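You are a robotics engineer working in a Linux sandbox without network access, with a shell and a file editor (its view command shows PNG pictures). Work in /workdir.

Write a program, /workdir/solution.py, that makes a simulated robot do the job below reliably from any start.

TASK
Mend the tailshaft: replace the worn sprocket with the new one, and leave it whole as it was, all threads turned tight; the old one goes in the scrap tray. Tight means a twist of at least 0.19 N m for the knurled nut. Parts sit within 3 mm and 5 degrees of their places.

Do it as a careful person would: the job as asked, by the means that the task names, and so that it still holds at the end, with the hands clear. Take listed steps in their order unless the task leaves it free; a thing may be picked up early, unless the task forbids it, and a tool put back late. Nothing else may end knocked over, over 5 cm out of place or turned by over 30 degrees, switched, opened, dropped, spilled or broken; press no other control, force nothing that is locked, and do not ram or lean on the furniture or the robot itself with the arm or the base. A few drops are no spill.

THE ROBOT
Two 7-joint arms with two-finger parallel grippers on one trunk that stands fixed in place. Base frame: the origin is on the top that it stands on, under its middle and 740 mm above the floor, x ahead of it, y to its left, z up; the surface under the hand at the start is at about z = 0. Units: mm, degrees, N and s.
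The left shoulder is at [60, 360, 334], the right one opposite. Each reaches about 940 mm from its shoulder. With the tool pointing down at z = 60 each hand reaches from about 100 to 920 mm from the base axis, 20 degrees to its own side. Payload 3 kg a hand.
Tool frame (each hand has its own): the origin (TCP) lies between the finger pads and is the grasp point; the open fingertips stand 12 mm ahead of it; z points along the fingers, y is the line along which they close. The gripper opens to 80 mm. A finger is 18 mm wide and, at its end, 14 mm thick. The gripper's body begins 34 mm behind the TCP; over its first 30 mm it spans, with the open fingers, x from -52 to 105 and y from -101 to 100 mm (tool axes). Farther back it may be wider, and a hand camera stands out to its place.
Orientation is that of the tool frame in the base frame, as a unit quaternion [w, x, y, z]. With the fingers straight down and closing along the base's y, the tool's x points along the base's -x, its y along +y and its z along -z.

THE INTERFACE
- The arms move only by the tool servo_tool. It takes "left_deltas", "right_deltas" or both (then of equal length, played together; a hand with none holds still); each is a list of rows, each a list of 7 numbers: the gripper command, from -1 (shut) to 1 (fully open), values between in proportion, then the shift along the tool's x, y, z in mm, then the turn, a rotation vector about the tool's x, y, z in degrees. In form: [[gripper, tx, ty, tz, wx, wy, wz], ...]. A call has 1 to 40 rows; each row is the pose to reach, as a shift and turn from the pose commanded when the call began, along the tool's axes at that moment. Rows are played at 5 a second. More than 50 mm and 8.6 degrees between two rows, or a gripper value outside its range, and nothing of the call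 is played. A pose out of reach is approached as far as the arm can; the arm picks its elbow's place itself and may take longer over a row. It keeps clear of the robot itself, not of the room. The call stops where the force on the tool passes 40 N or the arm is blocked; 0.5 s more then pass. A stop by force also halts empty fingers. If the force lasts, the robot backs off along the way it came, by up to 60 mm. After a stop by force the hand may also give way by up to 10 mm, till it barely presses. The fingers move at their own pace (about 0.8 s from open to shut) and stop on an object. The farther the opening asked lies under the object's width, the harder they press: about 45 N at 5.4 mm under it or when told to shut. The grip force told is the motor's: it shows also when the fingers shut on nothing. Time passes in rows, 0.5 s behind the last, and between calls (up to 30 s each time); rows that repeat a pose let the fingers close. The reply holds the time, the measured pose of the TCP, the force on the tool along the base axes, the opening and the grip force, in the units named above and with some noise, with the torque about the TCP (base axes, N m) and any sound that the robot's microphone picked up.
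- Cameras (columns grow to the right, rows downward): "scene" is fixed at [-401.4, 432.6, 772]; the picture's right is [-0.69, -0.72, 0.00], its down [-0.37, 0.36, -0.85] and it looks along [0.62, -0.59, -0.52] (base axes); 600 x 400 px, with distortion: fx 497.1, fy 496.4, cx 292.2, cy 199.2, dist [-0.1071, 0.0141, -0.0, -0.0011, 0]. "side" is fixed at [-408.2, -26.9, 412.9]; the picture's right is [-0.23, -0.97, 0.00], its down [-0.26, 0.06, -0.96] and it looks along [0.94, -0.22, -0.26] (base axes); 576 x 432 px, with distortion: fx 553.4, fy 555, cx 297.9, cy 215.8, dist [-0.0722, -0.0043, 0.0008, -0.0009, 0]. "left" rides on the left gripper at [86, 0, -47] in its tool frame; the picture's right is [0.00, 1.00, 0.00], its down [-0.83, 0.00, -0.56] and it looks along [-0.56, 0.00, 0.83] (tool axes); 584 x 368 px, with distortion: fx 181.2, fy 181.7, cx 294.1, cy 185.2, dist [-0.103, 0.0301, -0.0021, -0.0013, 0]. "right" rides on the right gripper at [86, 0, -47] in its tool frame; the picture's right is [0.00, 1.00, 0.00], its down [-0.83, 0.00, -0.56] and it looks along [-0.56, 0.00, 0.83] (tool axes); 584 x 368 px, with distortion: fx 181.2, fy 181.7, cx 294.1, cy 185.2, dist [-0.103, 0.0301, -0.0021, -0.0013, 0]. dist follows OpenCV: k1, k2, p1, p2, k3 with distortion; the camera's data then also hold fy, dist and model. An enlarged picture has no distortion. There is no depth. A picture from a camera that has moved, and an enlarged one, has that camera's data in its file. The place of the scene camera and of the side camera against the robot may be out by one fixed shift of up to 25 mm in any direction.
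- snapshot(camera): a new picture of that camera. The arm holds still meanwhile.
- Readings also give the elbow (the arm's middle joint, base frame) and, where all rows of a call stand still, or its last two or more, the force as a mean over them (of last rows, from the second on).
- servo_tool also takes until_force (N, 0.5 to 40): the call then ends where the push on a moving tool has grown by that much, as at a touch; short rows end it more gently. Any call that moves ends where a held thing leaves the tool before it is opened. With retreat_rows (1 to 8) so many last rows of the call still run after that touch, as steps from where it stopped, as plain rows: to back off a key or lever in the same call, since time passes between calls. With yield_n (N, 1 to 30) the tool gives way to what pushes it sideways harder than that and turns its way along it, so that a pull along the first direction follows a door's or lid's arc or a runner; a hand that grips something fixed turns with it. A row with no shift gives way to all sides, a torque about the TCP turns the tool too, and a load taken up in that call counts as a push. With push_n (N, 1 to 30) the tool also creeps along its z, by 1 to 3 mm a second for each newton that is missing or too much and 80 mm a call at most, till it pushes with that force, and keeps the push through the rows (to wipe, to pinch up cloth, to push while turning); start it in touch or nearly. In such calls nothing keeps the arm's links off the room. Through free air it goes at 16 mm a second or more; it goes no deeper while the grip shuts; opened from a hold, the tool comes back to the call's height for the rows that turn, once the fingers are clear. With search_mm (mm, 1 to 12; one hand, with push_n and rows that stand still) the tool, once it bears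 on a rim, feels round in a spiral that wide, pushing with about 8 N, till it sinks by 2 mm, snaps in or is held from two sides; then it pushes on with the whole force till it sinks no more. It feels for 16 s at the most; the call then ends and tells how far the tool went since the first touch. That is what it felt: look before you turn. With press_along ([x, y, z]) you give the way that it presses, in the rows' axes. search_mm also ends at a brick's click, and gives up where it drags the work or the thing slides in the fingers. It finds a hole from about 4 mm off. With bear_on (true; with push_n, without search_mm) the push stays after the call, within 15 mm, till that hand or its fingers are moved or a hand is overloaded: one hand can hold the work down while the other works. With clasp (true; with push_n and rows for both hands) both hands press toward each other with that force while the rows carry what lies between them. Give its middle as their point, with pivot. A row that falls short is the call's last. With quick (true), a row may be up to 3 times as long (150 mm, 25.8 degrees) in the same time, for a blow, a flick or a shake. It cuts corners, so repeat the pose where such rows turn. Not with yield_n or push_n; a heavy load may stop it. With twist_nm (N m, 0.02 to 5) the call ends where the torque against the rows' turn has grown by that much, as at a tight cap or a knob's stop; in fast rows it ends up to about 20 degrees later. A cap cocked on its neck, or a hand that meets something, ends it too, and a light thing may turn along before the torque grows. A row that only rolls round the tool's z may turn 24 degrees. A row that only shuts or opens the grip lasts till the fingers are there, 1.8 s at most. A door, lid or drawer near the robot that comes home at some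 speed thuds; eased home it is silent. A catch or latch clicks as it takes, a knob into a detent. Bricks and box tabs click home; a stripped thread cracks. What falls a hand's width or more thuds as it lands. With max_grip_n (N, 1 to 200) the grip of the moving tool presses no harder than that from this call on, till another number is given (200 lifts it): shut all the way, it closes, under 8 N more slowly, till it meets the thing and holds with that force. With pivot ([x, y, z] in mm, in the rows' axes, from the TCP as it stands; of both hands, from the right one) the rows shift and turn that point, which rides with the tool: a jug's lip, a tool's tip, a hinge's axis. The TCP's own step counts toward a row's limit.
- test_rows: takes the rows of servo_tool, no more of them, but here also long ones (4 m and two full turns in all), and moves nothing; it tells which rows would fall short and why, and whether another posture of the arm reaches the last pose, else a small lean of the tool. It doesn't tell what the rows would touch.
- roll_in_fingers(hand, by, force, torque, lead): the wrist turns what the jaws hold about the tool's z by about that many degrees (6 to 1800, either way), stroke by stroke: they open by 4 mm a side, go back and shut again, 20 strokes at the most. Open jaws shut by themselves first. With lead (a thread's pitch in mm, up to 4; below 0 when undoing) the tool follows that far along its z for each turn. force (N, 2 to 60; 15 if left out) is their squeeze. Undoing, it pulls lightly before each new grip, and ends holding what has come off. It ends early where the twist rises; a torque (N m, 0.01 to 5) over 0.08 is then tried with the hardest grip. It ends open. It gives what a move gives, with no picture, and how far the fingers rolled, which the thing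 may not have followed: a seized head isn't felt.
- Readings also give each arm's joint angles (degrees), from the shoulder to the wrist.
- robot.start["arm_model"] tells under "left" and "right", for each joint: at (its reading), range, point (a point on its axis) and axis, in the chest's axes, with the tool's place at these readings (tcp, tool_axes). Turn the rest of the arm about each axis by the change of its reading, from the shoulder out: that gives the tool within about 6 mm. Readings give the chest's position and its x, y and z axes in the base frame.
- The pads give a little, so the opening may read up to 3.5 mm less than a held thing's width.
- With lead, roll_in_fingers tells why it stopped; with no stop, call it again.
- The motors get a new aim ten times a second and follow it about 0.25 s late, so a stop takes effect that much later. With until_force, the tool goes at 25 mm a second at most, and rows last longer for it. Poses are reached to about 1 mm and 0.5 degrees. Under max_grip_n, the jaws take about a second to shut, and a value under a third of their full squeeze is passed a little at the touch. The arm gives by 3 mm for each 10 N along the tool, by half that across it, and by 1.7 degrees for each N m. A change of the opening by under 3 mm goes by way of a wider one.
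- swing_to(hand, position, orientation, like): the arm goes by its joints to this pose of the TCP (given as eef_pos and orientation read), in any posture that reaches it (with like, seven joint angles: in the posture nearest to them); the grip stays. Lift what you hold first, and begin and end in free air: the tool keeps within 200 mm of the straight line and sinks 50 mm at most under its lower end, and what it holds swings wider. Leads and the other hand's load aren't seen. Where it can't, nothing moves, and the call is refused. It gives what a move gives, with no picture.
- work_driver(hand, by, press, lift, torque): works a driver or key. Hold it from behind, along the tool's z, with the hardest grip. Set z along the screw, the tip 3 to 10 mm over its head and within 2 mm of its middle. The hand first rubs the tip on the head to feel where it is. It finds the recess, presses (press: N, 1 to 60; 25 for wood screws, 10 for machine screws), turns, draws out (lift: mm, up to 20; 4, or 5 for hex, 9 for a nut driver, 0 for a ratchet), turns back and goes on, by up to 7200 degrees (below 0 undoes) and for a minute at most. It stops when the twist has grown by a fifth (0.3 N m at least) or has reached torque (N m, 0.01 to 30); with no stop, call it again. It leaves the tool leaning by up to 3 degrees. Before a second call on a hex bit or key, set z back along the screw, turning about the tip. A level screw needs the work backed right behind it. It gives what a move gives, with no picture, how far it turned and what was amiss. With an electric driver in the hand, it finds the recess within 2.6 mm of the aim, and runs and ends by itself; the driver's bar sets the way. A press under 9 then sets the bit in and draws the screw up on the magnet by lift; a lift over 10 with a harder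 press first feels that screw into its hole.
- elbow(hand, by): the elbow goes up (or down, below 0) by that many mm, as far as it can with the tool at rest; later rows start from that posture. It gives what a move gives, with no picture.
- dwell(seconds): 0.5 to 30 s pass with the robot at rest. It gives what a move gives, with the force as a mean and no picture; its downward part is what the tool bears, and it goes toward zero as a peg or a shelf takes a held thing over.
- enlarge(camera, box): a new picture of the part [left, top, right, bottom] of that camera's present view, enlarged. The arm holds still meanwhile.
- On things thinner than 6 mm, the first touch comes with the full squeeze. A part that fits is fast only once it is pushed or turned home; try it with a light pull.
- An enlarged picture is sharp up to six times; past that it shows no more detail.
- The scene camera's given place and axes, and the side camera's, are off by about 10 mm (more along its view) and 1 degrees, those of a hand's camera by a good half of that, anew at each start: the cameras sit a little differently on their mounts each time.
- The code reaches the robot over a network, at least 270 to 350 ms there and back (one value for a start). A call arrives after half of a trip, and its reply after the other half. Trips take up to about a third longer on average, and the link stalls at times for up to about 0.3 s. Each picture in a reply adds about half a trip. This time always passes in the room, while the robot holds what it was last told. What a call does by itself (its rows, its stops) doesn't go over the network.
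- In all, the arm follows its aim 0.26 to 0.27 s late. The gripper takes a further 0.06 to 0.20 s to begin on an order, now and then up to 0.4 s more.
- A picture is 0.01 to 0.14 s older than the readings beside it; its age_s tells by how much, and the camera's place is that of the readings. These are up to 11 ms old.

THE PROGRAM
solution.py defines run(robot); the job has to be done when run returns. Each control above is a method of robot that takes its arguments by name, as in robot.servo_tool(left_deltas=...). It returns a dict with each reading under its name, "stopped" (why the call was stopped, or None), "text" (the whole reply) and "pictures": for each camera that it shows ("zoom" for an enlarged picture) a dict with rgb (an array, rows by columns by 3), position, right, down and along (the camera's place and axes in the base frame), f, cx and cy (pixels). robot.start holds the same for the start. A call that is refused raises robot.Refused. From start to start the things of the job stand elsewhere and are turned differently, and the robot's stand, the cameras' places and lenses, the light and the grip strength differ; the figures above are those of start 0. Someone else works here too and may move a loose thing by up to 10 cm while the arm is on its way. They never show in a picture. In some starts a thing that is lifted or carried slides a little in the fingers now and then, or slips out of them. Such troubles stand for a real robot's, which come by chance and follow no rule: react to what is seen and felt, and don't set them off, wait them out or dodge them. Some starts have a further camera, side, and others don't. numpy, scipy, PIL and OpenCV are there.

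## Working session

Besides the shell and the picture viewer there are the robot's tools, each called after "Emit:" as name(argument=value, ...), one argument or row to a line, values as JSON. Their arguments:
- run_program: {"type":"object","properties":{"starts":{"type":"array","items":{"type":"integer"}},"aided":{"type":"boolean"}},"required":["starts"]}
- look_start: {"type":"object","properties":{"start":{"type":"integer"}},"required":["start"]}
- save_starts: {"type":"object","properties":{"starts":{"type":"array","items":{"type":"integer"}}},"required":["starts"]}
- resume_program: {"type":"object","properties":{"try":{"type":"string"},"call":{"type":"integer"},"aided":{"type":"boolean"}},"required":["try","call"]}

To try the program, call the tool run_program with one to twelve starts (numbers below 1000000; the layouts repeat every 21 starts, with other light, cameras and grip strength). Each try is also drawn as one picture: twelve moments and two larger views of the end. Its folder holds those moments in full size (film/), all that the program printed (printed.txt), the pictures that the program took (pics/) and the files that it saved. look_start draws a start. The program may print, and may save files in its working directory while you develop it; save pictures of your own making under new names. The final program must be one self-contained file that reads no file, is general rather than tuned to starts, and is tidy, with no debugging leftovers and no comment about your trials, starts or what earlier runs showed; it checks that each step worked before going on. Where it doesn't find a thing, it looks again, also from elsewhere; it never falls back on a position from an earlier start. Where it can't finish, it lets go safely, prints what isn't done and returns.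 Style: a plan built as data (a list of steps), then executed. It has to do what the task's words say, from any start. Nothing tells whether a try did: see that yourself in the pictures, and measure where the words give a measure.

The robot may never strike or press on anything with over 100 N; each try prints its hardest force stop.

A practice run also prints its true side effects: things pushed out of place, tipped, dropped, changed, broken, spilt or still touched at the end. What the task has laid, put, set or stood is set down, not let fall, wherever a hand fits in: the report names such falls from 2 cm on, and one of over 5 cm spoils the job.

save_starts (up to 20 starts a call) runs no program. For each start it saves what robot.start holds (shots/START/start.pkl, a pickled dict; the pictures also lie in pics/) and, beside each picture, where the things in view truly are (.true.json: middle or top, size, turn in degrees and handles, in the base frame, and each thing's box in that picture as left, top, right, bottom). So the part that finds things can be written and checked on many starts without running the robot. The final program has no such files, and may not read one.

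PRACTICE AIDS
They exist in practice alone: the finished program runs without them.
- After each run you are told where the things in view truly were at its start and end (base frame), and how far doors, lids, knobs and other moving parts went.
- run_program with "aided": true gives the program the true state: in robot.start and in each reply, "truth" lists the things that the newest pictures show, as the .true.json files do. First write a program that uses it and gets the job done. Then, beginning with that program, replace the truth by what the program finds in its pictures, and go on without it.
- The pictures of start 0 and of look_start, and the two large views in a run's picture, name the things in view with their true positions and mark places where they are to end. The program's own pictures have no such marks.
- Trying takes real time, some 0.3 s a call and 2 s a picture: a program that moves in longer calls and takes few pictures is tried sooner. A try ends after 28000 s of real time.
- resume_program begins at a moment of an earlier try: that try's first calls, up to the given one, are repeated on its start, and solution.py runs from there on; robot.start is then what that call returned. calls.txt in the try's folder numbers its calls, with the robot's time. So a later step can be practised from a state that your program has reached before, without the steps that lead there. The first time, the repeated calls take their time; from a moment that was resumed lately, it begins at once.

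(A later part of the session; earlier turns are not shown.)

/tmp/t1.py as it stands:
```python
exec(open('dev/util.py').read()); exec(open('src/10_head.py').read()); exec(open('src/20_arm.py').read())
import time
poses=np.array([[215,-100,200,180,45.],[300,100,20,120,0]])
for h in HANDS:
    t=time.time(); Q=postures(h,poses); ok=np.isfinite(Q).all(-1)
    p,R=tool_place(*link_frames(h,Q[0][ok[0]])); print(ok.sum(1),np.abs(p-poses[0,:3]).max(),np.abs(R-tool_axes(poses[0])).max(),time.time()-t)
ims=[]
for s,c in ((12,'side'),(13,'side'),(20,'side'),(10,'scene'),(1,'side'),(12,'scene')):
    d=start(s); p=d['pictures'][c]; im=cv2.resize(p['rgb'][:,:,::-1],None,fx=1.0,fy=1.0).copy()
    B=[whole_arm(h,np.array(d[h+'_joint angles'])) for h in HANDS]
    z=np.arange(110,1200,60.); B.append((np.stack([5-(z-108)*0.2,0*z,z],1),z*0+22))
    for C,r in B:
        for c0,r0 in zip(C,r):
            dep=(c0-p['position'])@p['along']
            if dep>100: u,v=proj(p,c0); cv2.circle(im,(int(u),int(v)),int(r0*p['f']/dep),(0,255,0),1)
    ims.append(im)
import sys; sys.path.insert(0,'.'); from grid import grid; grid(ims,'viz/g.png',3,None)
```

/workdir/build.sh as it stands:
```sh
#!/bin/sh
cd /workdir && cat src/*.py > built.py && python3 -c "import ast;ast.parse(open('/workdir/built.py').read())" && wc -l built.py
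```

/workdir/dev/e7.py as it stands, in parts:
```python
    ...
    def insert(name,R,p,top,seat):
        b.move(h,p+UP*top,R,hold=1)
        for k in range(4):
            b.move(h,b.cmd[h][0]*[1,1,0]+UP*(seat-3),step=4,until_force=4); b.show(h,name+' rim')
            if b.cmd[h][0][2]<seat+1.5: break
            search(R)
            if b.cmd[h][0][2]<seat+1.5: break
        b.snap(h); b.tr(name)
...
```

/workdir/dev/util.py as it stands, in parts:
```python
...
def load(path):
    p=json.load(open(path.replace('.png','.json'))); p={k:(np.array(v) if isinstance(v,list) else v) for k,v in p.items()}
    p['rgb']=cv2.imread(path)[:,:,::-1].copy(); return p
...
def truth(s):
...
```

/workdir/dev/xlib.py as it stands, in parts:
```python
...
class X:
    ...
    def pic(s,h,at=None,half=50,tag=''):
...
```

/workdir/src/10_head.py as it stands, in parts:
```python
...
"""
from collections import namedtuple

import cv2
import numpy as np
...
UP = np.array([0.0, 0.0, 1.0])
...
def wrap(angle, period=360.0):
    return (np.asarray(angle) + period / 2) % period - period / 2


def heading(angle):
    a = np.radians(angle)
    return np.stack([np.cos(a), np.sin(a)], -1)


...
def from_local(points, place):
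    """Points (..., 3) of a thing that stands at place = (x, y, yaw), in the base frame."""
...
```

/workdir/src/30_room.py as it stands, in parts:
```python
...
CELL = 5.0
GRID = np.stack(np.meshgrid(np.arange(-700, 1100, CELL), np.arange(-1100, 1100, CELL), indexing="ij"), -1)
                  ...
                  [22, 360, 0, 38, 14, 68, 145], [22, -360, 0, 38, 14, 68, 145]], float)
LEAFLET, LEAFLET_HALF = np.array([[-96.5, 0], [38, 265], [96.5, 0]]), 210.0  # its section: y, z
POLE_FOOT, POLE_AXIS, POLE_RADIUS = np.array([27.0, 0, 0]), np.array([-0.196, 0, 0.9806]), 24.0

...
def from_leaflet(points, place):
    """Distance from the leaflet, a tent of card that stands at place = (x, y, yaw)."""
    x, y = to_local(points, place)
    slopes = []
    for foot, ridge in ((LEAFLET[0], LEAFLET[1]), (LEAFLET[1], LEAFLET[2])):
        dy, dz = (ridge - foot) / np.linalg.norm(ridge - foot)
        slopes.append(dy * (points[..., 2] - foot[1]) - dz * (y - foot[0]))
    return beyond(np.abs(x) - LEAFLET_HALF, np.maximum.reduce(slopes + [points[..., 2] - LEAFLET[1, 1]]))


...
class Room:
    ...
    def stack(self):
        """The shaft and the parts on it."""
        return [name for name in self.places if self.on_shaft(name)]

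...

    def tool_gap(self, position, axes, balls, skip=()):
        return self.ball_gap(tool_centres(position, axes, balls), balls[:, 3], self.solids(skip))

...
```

View /workdir/viz/a.png

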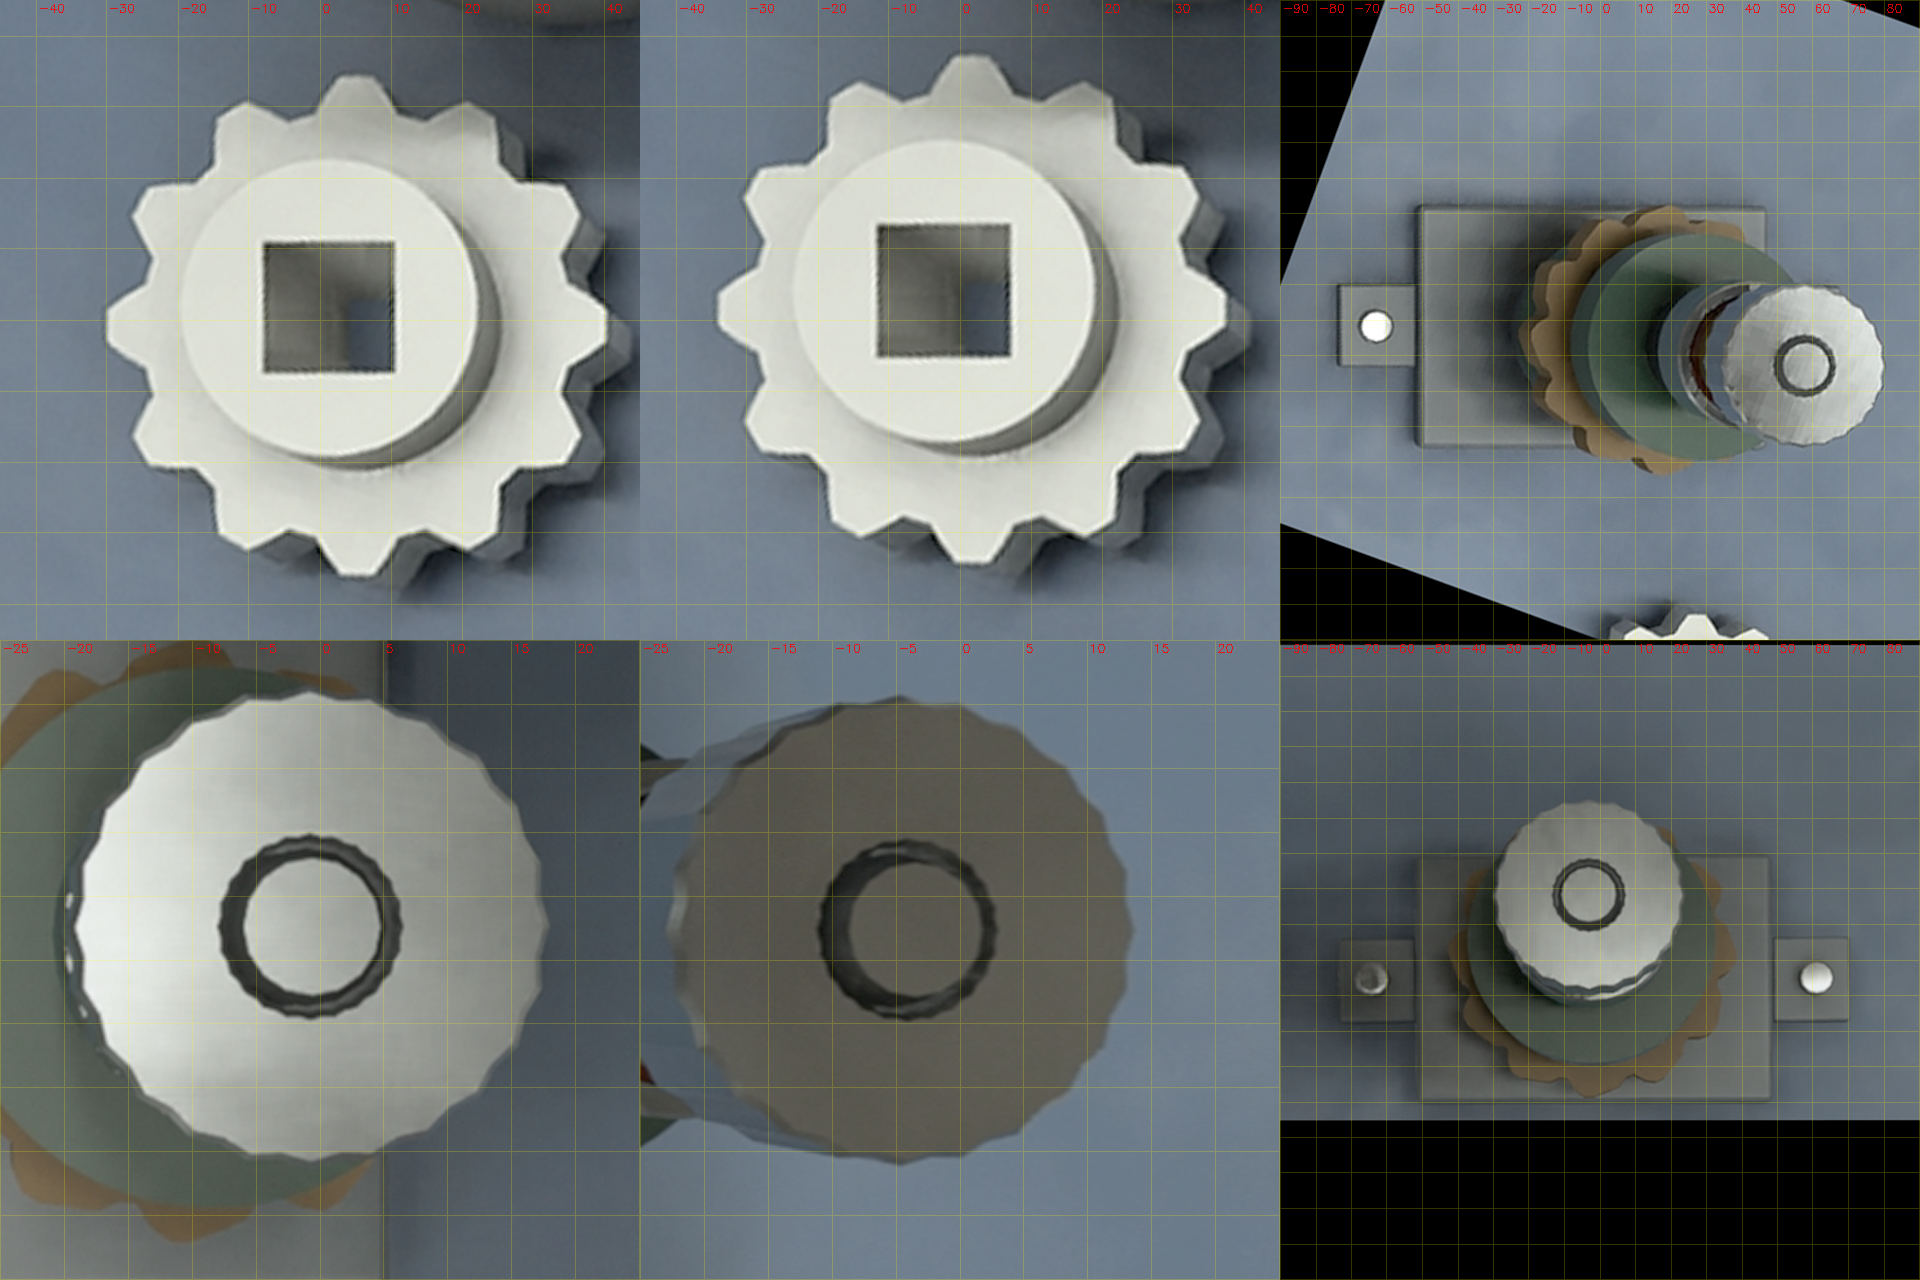

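```bash
cd /workdir; cat > src/60_vision.py <<'E'


# ---------------------------------------------------------------- pictures

def circle(radius, z, count=24):
    return np.column_stack([radius * heading(np.arange(count) * 360 / count), np.full(count, z)])


def patch(xs, ys, z):
    return np.array([[x, y, z] for x in xs for y in ys], float)


def round_edge(radius, z, count):
    """An outline: rows of a point on an edge and of the way that the edge runs there."""
    return np.hstack([circle(radius, z, count), circle(1, 0, count)[:, [1, 0, 2]] * [-1, 1, 0]])


def straight_edges(start, end, z, count, copies):
    """The outline of a straight edge and of its copies round the middle."""
    start, way = np.array([*start, z], float), np.array([*np.subtract(end, start), 0], float)
    turns = np.outer(np.arange(copies), [0, 0, 360 / copies])
    points = from_local(start + np.outer((np.arange(count) + 0.5) / count, way), turns)
    ways = from_local(np.tile(way / np.linalg.norm(way), (count, 1)), turns)
    return np.concatenate([points, ways], 2).reshape(-1, 6)


def outline_of(name):
    """The edges of a thing's upper faces."""
    if name == SHAFT:
        return np.vstack([straight_edges((-48, 35), (48, 35), PLATE_TOP, 20, 2),
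                          straight_edges((50, -33), (50, 33), PLATE_TOP, 12, 2),
                          straight_edges((53, 12), (73, 12), 5, 4, 2), straight_edges((53, -12), (73, -12), 5, 4, 2)])
    part = PARTS[name]
    if part.square:
        edges = [straight_edges((part.bore, -8), (part.bore, 8), part.height, 8, 4)]
    else:
        edges = [round_edge(part.bore, part.height, 32)]
    if name in (WORN, NEW):
        flanks = [straight_edges((30.5, 4.9 * side), (34.5, 2.4 * side), TEETH_TOP, 2, 12) for side in (1, -1)]
        return np.vstack(edges + flanks + [round_edge(HUB_RADIUS, part.height, 24)])
    return np.vstack(edges + [round_edge(part.radius - 0.3 * (name == NUT), part.height, 48)])


def paint_of(name):
    """How a thing looks from afar: rows of a colour, its weight and the points that have it."""
    if name == SHAFT:
        return [("brown", 1.0, circle(31, 58, 12)), ("green", 1.0, circle(23, 78, 8)),
                ("ground", -0.5, circle(20, 40, 4)), ("ground", 0.2, circle(95, 0, 8))]
    if name == TRAY:
        def frame(a, b, z):
            return np.vstack([patch(np.linspace(-a, a, 5), (-b, b), z), patch((-a, a), (-b / 2, 0, b / 2), z)])
        return [("red", 0.3, frame(45, 32, TRAY_FLOOR)), ("red", 0.7, frame(69, 54, TRAY_RIM)),
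                ("red", -0.7, frame(83, 68, TRAY_RIM))]
    if name == LEAFLET:
        xs, (front, ridge, _) = np.linspace(-1, 1, 7) * (LEAFLET_HALF - 8), LEAFLET_SECTION
        face = np.vstack([patch(xs, [y], z) for y, z in front + np.outer((0.04, 0.35, 0.65, 0.96), ridge - front)])
        round_it = np.vstack([patch(xs, [front[0] - 12], 0), patch(xs[[0, -1]] * 1.1, (-90, -50), 0)])
        return [("pale", 0.6, face), ("ground", -1.5, face), ("ground", 0.4, round_it)]
    part = PARTS[name]
    top = circle(0.75 * part.radius, TEETH_TOP if name in (WORN, NEW) else part.height, 8)
    paint = [("ground", -0.8, top), ("ground", 1.0, circle(part.radius + 9 + 0.4 * part.height, 0, 12))]
    return paint + ([("pale", 0.5, top)] if name == NEW else [])


def lattice(spans, step):
    axes = [np.arange(-round(span / step), round(span / step) + 1) * step for span in spans]
    return np.stack(np.meshgrid(*axes, indexing="ij"), -1).reshape(-1, len(spans))


class View:
    """A picture, with its camera's place put right by mount (shift, turn), and the balls that hide things."""

    def __init__(self, picture, mount, screens):
        self.picture, self.screens = picture, screens
        self.size = np.array(picture["rgb"].shape[1::-1])
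        self.focus = np.array([picture["f"], picture.get("fy") or picture["f"]])
        self.middle = np.array([picture["cx"], picture["cy"]])
        self.distortion = np.zeros(5) if picture.get("dist") is None else np.array(picture["dist"], float)
        axes = np.column_stack([picture[key] for key in ("right", "down", "along")])
        self.position = picture["position"] + axes @ mount[:3]
        self.axes = axes @ Rotation.from_rotvec(mount[3:], degrees=True).as_matrix()

    def pixels(self, points):
        local = (points - self.position) @ self.axes
        x, y = (local[..., k] / np.maximum(local[..., 2], 1) for k in (0, 1))
        if self.distortion.any():
            k1, k2, p1, p2, k3 = self.distortion
            r2 = x * x + y * y
            gain = 1 + r2 * (k1 + r2 * (k2 + r2 * k3)) + 2 * (p1 * y + p2 * x)
            x, y = x * gain + p2 * r2, y * gain + p1 * r2
        return np.stack([x, y], -1) * self.focus + self.middle

    def unscreened(self, points):
        sight, centres = points - self.position, self.screens[:, :3] - self.position
        length = np.linalg.norm(sight, axis=1, keepdims=True)
        ahead = sight / length @ centres.T
        nearest = np.clip(ahead, 0, length)
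        return ((centres ** 2).sum(1) + nearest * (nearest - 2 * ahead) > self.screens[:, 3] ** 2).all(1)

    def sees(self, points):
        pixels = self.pixels(points)
        return ((pixels > 2) & (pixels < self.size - 3)).all(1) & self.unscreened(points)

    @cached_property
    def colours(self):
        """Masks of a wide picture, with a blank border. Colours are taken relative to the blue bench."""
        grid = np.mgrid[:self.size[1]:4, :self.size[0]:4][::-1].reshape(2, -1).T + 1.5
        lens = np.array([[self.focus[0], 0, self.middle[0]], [0, self.focus[1], self.middle[1]], [0, 0, 1]])
        flat = cv2.undistortPoints(grid[:, None], lens, self.distortion)[:, 0]
        rays = np.column_stack([flat, np.ones(len(flat))]) @ self.axes.T
        useful = self.unscreened(self.position + 2000 * rays) & (rays[:, 2] < -0.25 * np.linalg.norm(rays, axis=1))
        useful = useful.reshape(-(-self.size[1] // 4), -1).repeat(4, 0).repeat(4, 1)[:self.size[1], :self.size[0]]
        r, g, b = np.moveaxis(np.log(cv2.GaussianBlur(self.picture["rgb"].astype(np.float32), (0, 0), 0.6) + 4), 2, 0)
        tones = np.dstack([b - r, g - (r + b) / 2, (r + g + b) / 3])
        blue = tones[useful & (np.abs(tones[..., 1] + 0.01) < 0.08) & (tones[..., 2] > 3.7) & (tones[..., 0] > 0.1)]
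        if len(blue) < 2000:
            blue, useful = np.zeros((1, 3)), useful & False
        bench = np.median(blue[blue[:, 0] >= np.percentile(blue[:, 0], 90) - 0.12], axis=0)
        cool, green, light = np.moveaxis(tones - bench, 2, 0)
        red = (cool < -0.6) & (green < -0.13)
        masks = {"any": useful, "red": red, "brown": (cool < -0.55) & (green > -0.06),
                 "green": (green > 0.09) & (cool < -0.12),
                 "ground": red | (cool > -0.15) & (cool < 0.25) & (np.abs(green) < 0.07) & (light > -1),
                 "pale": (cool < -0.2) & (cool > -0.6) & (np.abs(green - 0.04) < 0.08) & (light > 0.1)}
        return {name: np.pad(mask & useful, 1) for name, mask in masks.items()}

    def coloured(self, points, *names):
        columns, rows = np.moveaxis(np.clip(self.pixels(points) + 1.5, 0, self.size + 1).astype(int), -1, 0)
        return [self.colours[name][rows, columns] for name in names]

    def edges(self, blur):
        """For each pixel, how clearly an edge runs through it, as a vector at twice the edge's angle."""
        image = cv2.GaussianBlur(np.log(self.picture["rgb"].astype(np.float32) + 12), (0, 0), blur)
        dx, dy = (cv2.Sobel(image, -1, *order) * blur / 8 for order in ((1, 0), (0, 1)))
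        xx, yy, xy = (dx * dx).sum(2), (dy * dy).sum(2), (dx * dy).sum(2)
        strongest = cv2.dilate(xx + yy, np.ones((2 * int(1.2 * blur + 0.5) + 1,) * 2))
        return np.dstack([yy - xx, -2 * xy]) / (strongest + 0.03 ** 2)[..., None]

    def edge_scores(self, edges, outline, places):
        at, ahead = (self.pixels(from_local(points, places[:, [0, 1, 3]]) + places[:, None, 2:3] * UP)
                     for points in (outline[:, :3], outline[:, :3] + 0.2 * outline[:, 3:]))
        dx, dy = np.moveaxis(ahead - at, -1, 0)
        found = cv2.remap(edges, at.astype(np.float32), None, cv2.INTER_LINEAR)
        return ((found[..., 0] * (dx * dx - dy * dy) + found[..., 1] * 2 * dx * dy) / (dx * dx + dy * dy)).mean(1)

    def match(self, outline, place, reach, turn=0.0, depth=0.0):
        """The place (x, y, z, yaw) near the given one where the outline fits best, and how well (0 to 1).

        It may shift level by reach, turn by turn, and move along the line of sight by the share depth.
        """
        seen = self.sees(from_local(outline[:, :3], place[[0, 1, 3]]) + place[2] * UP)
        if seen.mean() < 0.6:
            return place, 0.0
        size, outline = np.hypot(*outline[:, :2].T).max(), outline[seen]
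        spans = np.array([reach, reach, depth * size, np.radians(turn) * size])
        for step in (max(1.0, size / 22), 0.5, 0.15):
            sight = place[:3] + outline[:, 2].mean() * UP - self.position
            moves = np.array([[1, 0, 0, 0], [0, 1, 0, 0], [*(sight / size), 0], [0, 0, 0, np.degrees(1 / size)]])
            edges = self.edges(max(0.9, max(0.9 * step, 0.4) * self.focus[0] / (sight @ self.axes[:, 2])))
            places = place + lattice(spans, step) @ moves
            scores = np.concatenate([self.edge_scores(edges, outline, some)
                                     for some in np.array_split(places, 1 + len(places) // 2000)])
            place, spans = places[np.argmax(scores)], np.minimum(spans, 1.2 * step)
        return place, scores.max()


def likeness(views, paint, places):
    """How well a paint fits the wide views at each of the places (x, y, yaw)."""
    scores = np.zeros(len(places))
    for some in np.array_split(np.arange(len(places)), 1 + len(places) // 3000):
        for colour, weight, points in paint:
            spots = from_local(points, places[some])
            hits, seen = sum(np.sum(view.coloured(spots, colour, "any"), -1) for view in views)
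            scores[some] += weight * hits / (seen + 0.15 * len(points))
    return scores


def sightings(views, name, area, step, period=0.0):
    """The places (x, y, z, yaw) on the area's cells that look most like a thing, each with its score."""
    paint, cells = paint_of(name), int(step / CELL)
    size = max(np.hypot(*points[:, :2].T).max() for _, _, points in paint)
    turn = np.degrees(step / size) if period else 0.0
    yaws = np.arange(0, period, 1.5 * turn) if period else [0.0]
    spots = GRID[::cells, ::cells][area[::cells, ::cells]]
    places = np.column_stack([np.repeat(spots, len(yaws), 0), np.tile(yaws, len(spots))])
    scores, found = likeness(views, paint, places), []
    while len(places) and len(found) < 4:
        place = first = places[np.argmax(scores)]
        for share in (0.5, 0.2):
            tries = place + lattice([1, 1, bool(period)], 1 / 3) * [step, step, turn] * 3 * share
            fine = likeness(views, paint, tries)
            place = tries[fine >= fine.max() - 0.01].mean(0)
        found.append((np.insert(place, 2, 0), fine.max()))
        apart = np.hypot(*(places - first)[:, :2].T) > 3 * step
        places, scores = places[apart], scores[apart]
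    return sorted(found, key=lambda sighting: -sighting[1])


def fit_mount(sights, centre):
    """A camera's error on its mount, from views of one point; also that point and the worst miss."""
    def misses(values):
        mount, point, result = values[:6], np.append(values[6:], centre[2]), []
        for view, seen_at in sights:
            true = View(view.picture, mount, view.screens)
            mm_a_pixel = np.linalg.norm(point - true.position) / true.focus
            result.append((true.pixels(point) - view.pixels(seen_at)) * mm_a_pixel)
        return np.array(result)

    def residuals(values):
        return np.concatenate([misses(values).ravel() / 0.2, values[:3] / 4, values[3:6] / 0.5])

    values = optimize.least_squares(residuals, np.append(np.zeros(6), centre[:2]), diff_step=1e-4).x
    return values[:6], values[6:], np.abs(misses(values)).max()
E
python3 - <<'E'
s=open('/workdir/src/10_head.py').read()
s=s.replace("from collections import namedtuple\n","from collections import namedtuple\nfrom functools import cached_property\n")
open('/workdir/src/10_head.py','w').write(s)
s=open('/workdir/src/15_parts.py').read()
a=s.index('# seat:'); b=s.index('# tips:')
s=s[:a]+'''# bore: its radius, or half its side where it is square. seat: height of the part's underside on the shaft.
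Part = namedtuple("Part", "radius height bore square seat")
NUT, COLLAR, BEARING, SLEEVE = "knurled nut", "thrust collar", "shaft bearing", "spacer sleeve"
DISC, WORN, NEW = "guide disc", "worn sprocket", "new sprocket"
TRAY, SHAFT, BENCH, LEAFLET = "scrap tray", "tailshaft", "bench", "leaflet"
PARTS = {
    NUT: Part(18.0, 15.5, 6.8, False, 114.5),
    COLLAR: Part(13.0, 8.0, 8.5, False, 106.0),
    BEARING: Part(17.5, 12.0, 8.5, False, 94.0),
    SLEEVE: Part(14.0, 16.0, 8.5, False, 78.0),
    DISC: Part(28.0, 12.0, 9.2, True, 66.0),
    WORN: Part(35.0, 28.0, 9.2, True, 38.0),
    NEW: Part(35.0, 28.0, 9.2, True, 38.0),
}
PLATE_TOP, SHAFT_TOP, THREAD_START, PITCH = 10.0, 130.0, 124.7, 1.75
HUB_RADIUS, TEETH_TOP, TOOTH_ANGLE = 20.7, 20.0, 30.0
TRAY_HALF, TRAY_RIM, TRAY_FLOOR = (75.0, 60.0), 30.0, 4.0
LEAFLET_HALF, LEAFLET_SECTION = 210.0, np.array([[-96.5, 0], [38, 265], [96.5, 0]])  # a tent of card

'''+s[b:]
open('/workdir/src/15_parts.py','w').write(s)
s=open('/workdir/src/30_room.py').read()
s=s.replace("LEAFLET, LEAFLET_HALF = np.array([[-96.5, 0], [38, 265], [96.5, 0]]), 210.0  # its section: y, z\n","")
s=s.replace("LEAFLET[","LEAFLET_SECTION[")
s=s.replace("    for foot, ridge in ((LEAFLET_SECTION[0], LEAFLET_SECTION[1]), (LEAFLET_SECTION[1], LEAFLET_SECTION[2])):","    for foot, ridge in zip(LEAFLET_SECTION, LEAFLET_SECTION[1:]):")
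open('/workdir/src/30_room.py','w').write(s)
E
./build.sh
cat > dev/v1.py <<'E'
exec(open('/workdir/dev/t1.py').read().split("if __name__")[0])
np.set_printoptions(precision=2,suppress=True,linewidth=160)
m=pickle.load(open('data/mast5.pkl','rb')); NO=np.array([[0,0,-1e4,1.]])
sights=[]; c=np.array([215.,-100,114.5,0])
for e in m[1:9]:
    v=View(e['pic'],np.zeros(6),NO); t=time.time(); p,q=v.match(outline_of(NUT),c,12,0,0.08); print(p,q,time.time()-t); sights.append((v,p[:3]+15.5*UP))
for sel in ([0,1,2,3,4,5,6,7],[0,2,4,6,7],[0,1,2,5],[1,4,7],[0,2,4]):
    mo,xy,w=fit_mount([sights[i] for i in sel],np.array([210,-105,130.])); print(sel,mo,xy,w)
    print('   ',[tuple(np.round(View(e['pic'],mo,NO).match(outline_of(NUT),c,5,0,0.05)[0][:3]-c[:3],1).tolist()) for e in m[1:9]])
mo,xy,w=fit_mount(sights,np.array([210,-105,130.]))
print([tuple(np.round(np.r_[r[0][:2]-c[:2],r[1]],2).tolist()) for r in [View(e['pic'],mo,NO).match(outline_of(NUT),c,5) for e in m[1:9]]])
v=View(m[8]['pic'],mo,NO); t=time.time(); print(v.match(outline_of(SHAFT),np.array([215.,-100,0,0]),3,90),time.time()-t)
for s in (0,1,2,3,7,8,9,13,15,18):
    T=truth(s); d=pickle.load(open(f'data/survey_{s}.pkl','rb'))
    for e in d:
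        if e['tag']=='survey': continue
        v=View(e['pic'],np.zeros(6),NO); n=e['tag']; t=time.time(); c=np.array([*T[n][0],PARTS[n].seat*(n==NUT),T[n][1]])
        p,q=v.match(outline_of(n),c*[1,1,1,0],16,45*(n==NEW)); print(s,n,p[:2]-c[:2],wrap(p[3]-c[3],90)*(n==NEW),round(q,2),round(time.time()-t,2),end=' ')
        if n==NUT: p,q=v.match(outline_of(SHAFT),p*[1,1,0,0],4,90); print('plate',p[:2]-c[:2],wrap(p[3]-c[3],180).round(1),round(q,2),end='')
        print()
E
python3 dev/v1.py
```

```text
880 built.py
[218.65 -95.35 114.5    0.  ] 0.7791759858929426 0.12003397941589355
[208.21 -97.66 117.24   0.  ] 0.5836807494096938 0.07780814170837402
[ 212.65 -105.35  114.5     0.  ] 0.4276267754024238 0.0754237174987793
[ 221.  -103.   114.5    0. ] 0.515238031995682 0.07525992393493652
[213.63 -97.44 118.43   0.  ] 0.7788426089128577 0.07978653907775879
[217.05 -96.73 119.78   0.  ] 0.6510253020571302 0.0787208080291748
[ 212.14 -100.9   119.76    0.  ] 0.7415206157423826 0.07452273368835449
[211.11 -98.02 116.65   0.  ] 0.7868790386188278 0.07141709327697754
[0, 1, 2, 3, 4, 5, 6, 7] [-3.12  4.75  8.92 -0.1   0.22  0.1 ] [ 215.75 -100.28] 0.2642005616552113
    [(0.9, -4.0, -4.1), (2.8, -0.4, -2.5), (0.3, 3.5, -4.2), (-3.5, -0.3, -4.9), (1.6, -0.2, -5.0), (1.4, -0.9, -4.8), (1.1, 0.6, -4.5), (1.9, -0.3, -6.9)]
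[0, 2, 4, 6, 7] [-3.35  4.64  8.87 -0.11  0.24 -0.14] [ 215.69 -100.31] 0.07384686915503332
    [(0.8, -4.0, -4.1), (2.7, -0.6, -2.5), (0.4, 3.3, -4.1), (-3.4, -0.2, -4.9), (1.5, -0.2, -5.0), (1.3, -0.9, -4.8), (1.1, 0.5, -4.5), (1.8, -0.3, -6.5)]
[0, 1, 2, 5] [-2.59  4.84  7.64  0.06 -0.12  0.16] [ 215.66 -100.46] 0.12118290608827265
    [(0.7, -3.3, -3.4), (1.5, -0.6, -1.0), (0.6, 2.7, -3.4), (-2.7, -0.1, -4.2), (1.8, -0.5, -4.6), (1.1, -1.1, -3.7), (1.4, 0.5, -3.7), (1.2, -1.1, -4.8)]
[1, 4, 7] [-0.07  6.17  5.63 -0.45  0.2   0.09] [219.16 -97.24] 0.05399583949930623
    [(4.0, -3.8, 0.0), (2.5, 2.6, 1.8), (-2.7, 3.3, 0.0), (-2.7, -3.3, 0.0), (4.6, 2.8, -2.6), (5.3, -1.8, -1.1), (-0.1, 4.6, -1.1), (4.6, 2.7, -2.1)]
[0, 2, 4] [-2.75  4.92  8.37  0.06 -0.07 -0.11] [ 215.69 -100.35] 0.07890741787898908
    [(0.7, -4.0, -4.2), (2.0, -0.6, -1.7), (0.5, 3.3, -4.2), (-2.7, -0.1, -4.1), (1.6, -0.3, -4.6), (1.1, -0.9, -3.7), (1.1, 0.4, -4.6), (1.4, -0.9, -6.9)]
[(0.85, -0.35, 0.39), (0.85, -0.5, 0.5), (0.85, 0.0, 0.31), (1.2, -1.15, 0.29), (0.65, -0.5, 0.4), (0.7, -0.35, 0.47), (0.65, -0.35, 0.44), (0.65, -0.2, 0.57)]
(array([ 216.6 , -102.25,    0.  ,   90.75]), np.float64(0.511355844515703)) 0.07918000221252441
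0 knurled nut [-4.35  8.  ] -0.0 0.54 0.06 plate [-7.9   5.75] -19.4 0.19
0 new sprocket [3.06 1.03] 21.981497253353893 0.1 0.19 
1 knurled nut [ 7.15 -2.35] 0.0 0.61 0.06 plate [ 9.55 -3.25] -0.7 0.46
1 new sprocket [10.35 -5.09] 1.3907450517029076 0.6 0.2 
2 knurled nut [0.   6.85] -0.0 0.46 0.06 plate [2.65 6.6 ] 1.4 0.38
2 new sprocket [2.03 6.62] -0.2506073612150388 0.63 0.19 
3 knurled nut [3.3 7. ] -0.0 0.58 0.06 plate [3.7 7.6] 0.3 0.37
3 new sprocket [5.77 4.94] 1.3812157881454823 0.58 0.2 
7 knurled nut [0.85 3.15] 0.0 0.45 0.06 plate [0.1 4.9] 0.2 0.45
7 new sprocket [2.03 1.38] 1.4946840734121807 0.62 0.19 
8 knurled nut [-2.2  1.5] 0.0 0.51 0.06 plate [-2.    0.75] -0.5 0.43
8 new sprocket [-1.68  1.53] -1.5550869528113225 0.58 0.21 
9 knurled nut [3.65 5.7 ] -0.0 0.42 0.06 plate [2.8 4.8] 1.2 0.39
9 new sprocket [7.29 9.17] 0.28544342501123765 0.61 0.21 
13 knurled nut [3.35 2.85] -0.0 0.44 0.07 plate [3.35 2.1 ] 1.5 0.38
13 new sprocket [11.58  3.59] 1.330342172303773 0.59 0.21 
15 knurled nut [-2.15 13.  ] -0.0 0.45 0.07 plate [ 1.1 14.4] -0.6 0.29
15 new sprocket [-2.03  9.32] -0.5801494036104486 0.28 0.19 
18 knurled nut [-1.65 -3.3 ] 0.0 0.4 0.07 plate [-1.4 -6.2] 0.1 0.45
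18 new sprocket [-0.73 -3.94] -1.4312825794735318 0.62 0.2 
```

```bash
cd /workdir; cat > dev/v2.py <<'E'
exec(open('/workdir/dev/t1.py').read().split("if __name__")[0])
np.set_printoptions(precision=2,suppress=True,linewidth=160)
m=pickle.load(open('data/mast5.pkl','rb')); NO=np.array([[0,0,-1e4,1.]])
c=np.array([215.,-100,114.5,0]); obs=[]
def ring(v,c,r0,r1):
    rs=np.arange(r0,r1,0.05); A=np.arange(0,360,2.5); L=cv2.GaussianBlur(np.log(v.picture['rgb'].astype('f4')+12),(0,0),1)
    for it in range(3):
        P=c+np.concatenate([rs[None,:,None]*heading(A)[:,None],np.zeros((len(A),len(rs),1))],2)
        S=cv2.remap(L,v.pixels(P).astype('f4'),None,cv2.INTER_CUBIC); g=ndimage.gaussian_filter1d(S,2,axis=1,order=1); g=(g**2).sum(2)
        r=rs[g.argmax(1)]; M=np.c_[heading(A),np.ones(len(A))]
        f=optimize.least_squares(lambda x:M@x-r,[0,0,np.median(r)],loss='cauchy',f_scale=0.25).x; c=c+[f[0],f[1],0]
    return c,f[2]
for e in m[1:9]:
    v=View(e['pic'],np.zeros(6),NO); p,q=v.match(outline_of(NUT),c,12,0,0.08); top=p[:3]+15.5*UP; top=v.position+(top-v.position)*(130-v.position[2])/(top[2]-v.position[2])
    o=ring(v,top,16.8,19.5); i=ring(v,top,6.3,8); t=ring(v,top,4.5,5.9)
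    tool=e['tool']; print(top,'outer',o[0]-top,round(o[1],2),'bore',i[0]-top,round(i[1],2),'tip',t[0]-top,round(t[1],2),'age',e['pic']['age_s'],'cam in tool',tool[1].T@(v.position-tool[0]))
    obs.append((v,o,i))
for k,nm in ((1,'outer'),(2,'bore')):
  for free in ('z','r','zr','zrf'):
    def res(x):
        mo=x[:6]; P=np.array([x[6],x[7],130+x[8]*('z' in free)]); R=(17.7,6.9)[k-1]*(1+x[9]*('r' in free)); out=[]
        for ob in obs:
            v=ob[0]; cc,r=ob[k]; pic=dict(v.picture); pic['f']=pic['f']*(1+x[10]*('f' in free)); pic.pop('fy',None); t=View(pic,mo,NO)
            out+=list((t.pixels(P)-v.pixels(cc))*((P-t.position)@t.axes[:,2])/t.focus/0.15)
            out.append(((R*t.focus[0]/((P-t.position)@t.axes[:,2]))/(r*v.focus[0]/((cc-v.position)@v.axes[:,2]))-1)/0.004)
        return np.r_[out,mo[:3]/5,mo[3:]/0.6,x[8]/10,x[9]/.1,x[10]/.05]
    s=optimize.least_squares(res,[0,0,0,0,0,0,215,-100,0,0,0]); print(nm,free,s.x.round(3).tolist(),round(2*s.cost,1))
E
python3 dev/v2.py
```

```text
[218.65 -95.35 130.  ] outer [-0.05  0.06  0.  ] 17.7 bore [-0.    0.03  0.  ] 6.91 tip [ 0.02 -0.62  0.  ] 5.29 age 0.108 cam in tool [ 85.4    1.45 -46.6 ]
[210.61 -97.57 130.  ] outer [-0.34 -0.15  0.  ] 18.05 bore [ 0.27 -0.08  0.  ] 6.99 tip [ 0.92 -0.06  0.  ] 5.2 age 0.122 cam in tool [ 84.8   -0.22 -47.  ]
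[ 212.65 -105.35  130.  ] outer [0.28 0.29 0.  ] 17.59 bore [0.36 0.39 0.  ] 7.05 tip [-0.08  0.3   0.  ] 5.62 age 0.102 cam in tool [ 86.04  -0.86 -46.83]
[ 221. -103.  130.] outer [-0.25  0.07  0.  ] 17.62 bore [ 0.04 -0.13  0.  ] 6.78 tip [-0.18  0.16  0.  ] 5.61 age 0.109 cam in tool [ 86.91   0.23 -46.87]
[214.36 -97.36 130.  ] outer [-0.03 -0.    0.  ] 18.16 bore [-0.09 -0.04  0.  ] 7.12 tip [ 0.01 -0.03  0.  ] 5.34 age 0.107 cam in tool [ 84.81  -0.1  -47.69]
[217.64 -97.52 130.  ] outer [0.02 0.04 0.  ] 18.17 bore [-0.07 -0.05  0.  ] 7.13 tip [-0.03 -0.15  0.  ] 5.33 age 0.102 cam in tool [ 84.9    0.77 -47.36]
[ 212.52 -100.    130.  ] outer [0.09 0.09 0.  ] 18.29 bore [-0.05 -0.06  0.  ] 7.13 tip [-0.04  0.06  0.  ] 5.33 age 0.11 cam in tool [ 85.48  -0.47 -46.94]
[211.5 -98.  130. ] outer [-0.07  0.07  0.  ] 17.77 bore [-0.09  0.01  0.  ] 6.92 tip [-0.04 -0.    0.  ] 5.18 age 0.116 cam in tool [ 85.03  -0.96 -47.43]
outer z [-3.071, 1.612, 5.678, -0.603, 0.207, 0.263, 215.683, -100.217, -2.44, 0.0, 0.0] 57.2
outer r [-2.895, 4.57, 8.516, -0.121, 0.179, 0.24, 215.719, -100.214, 0.0, -0.041, 0.0] 65.5
outer zr [-3.002, 2.724, 6.872, -0.425, 0.196, 0.255, 215.685, -100.216, -1.587, -0.016, 0.0] 52.9
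outer zrf [-2.857, 5.327, 4.371, -0.212, 0.184, 0.23, 215.688, -100.211, 0.953, -0.066, 0.055] 48.3
bore z [-3.138, 1.839, 5.565, -0.593, 0.21, 0.22, 215.783, -100.318, -1.986, 0.0, 0.0] 74.8
bore r [-2.984, 4.312, 8.048, -0.191, 0.185, 0.204, 215.801, -100.313, 0.0, -0.035, 0.0] 71.6
bore zr [-3.045, 3.275, 7.121, -0.362, 0.195, 0.211, 215.782, -100.315, -0.888, -0.021, 0.0] 67.6
bore zrf [-2.893, 5.905, 4.618, -0.148, 0.183, 0.187, 215.781, -100.307, 1.668, -0.072, 0.056] 62.8
```

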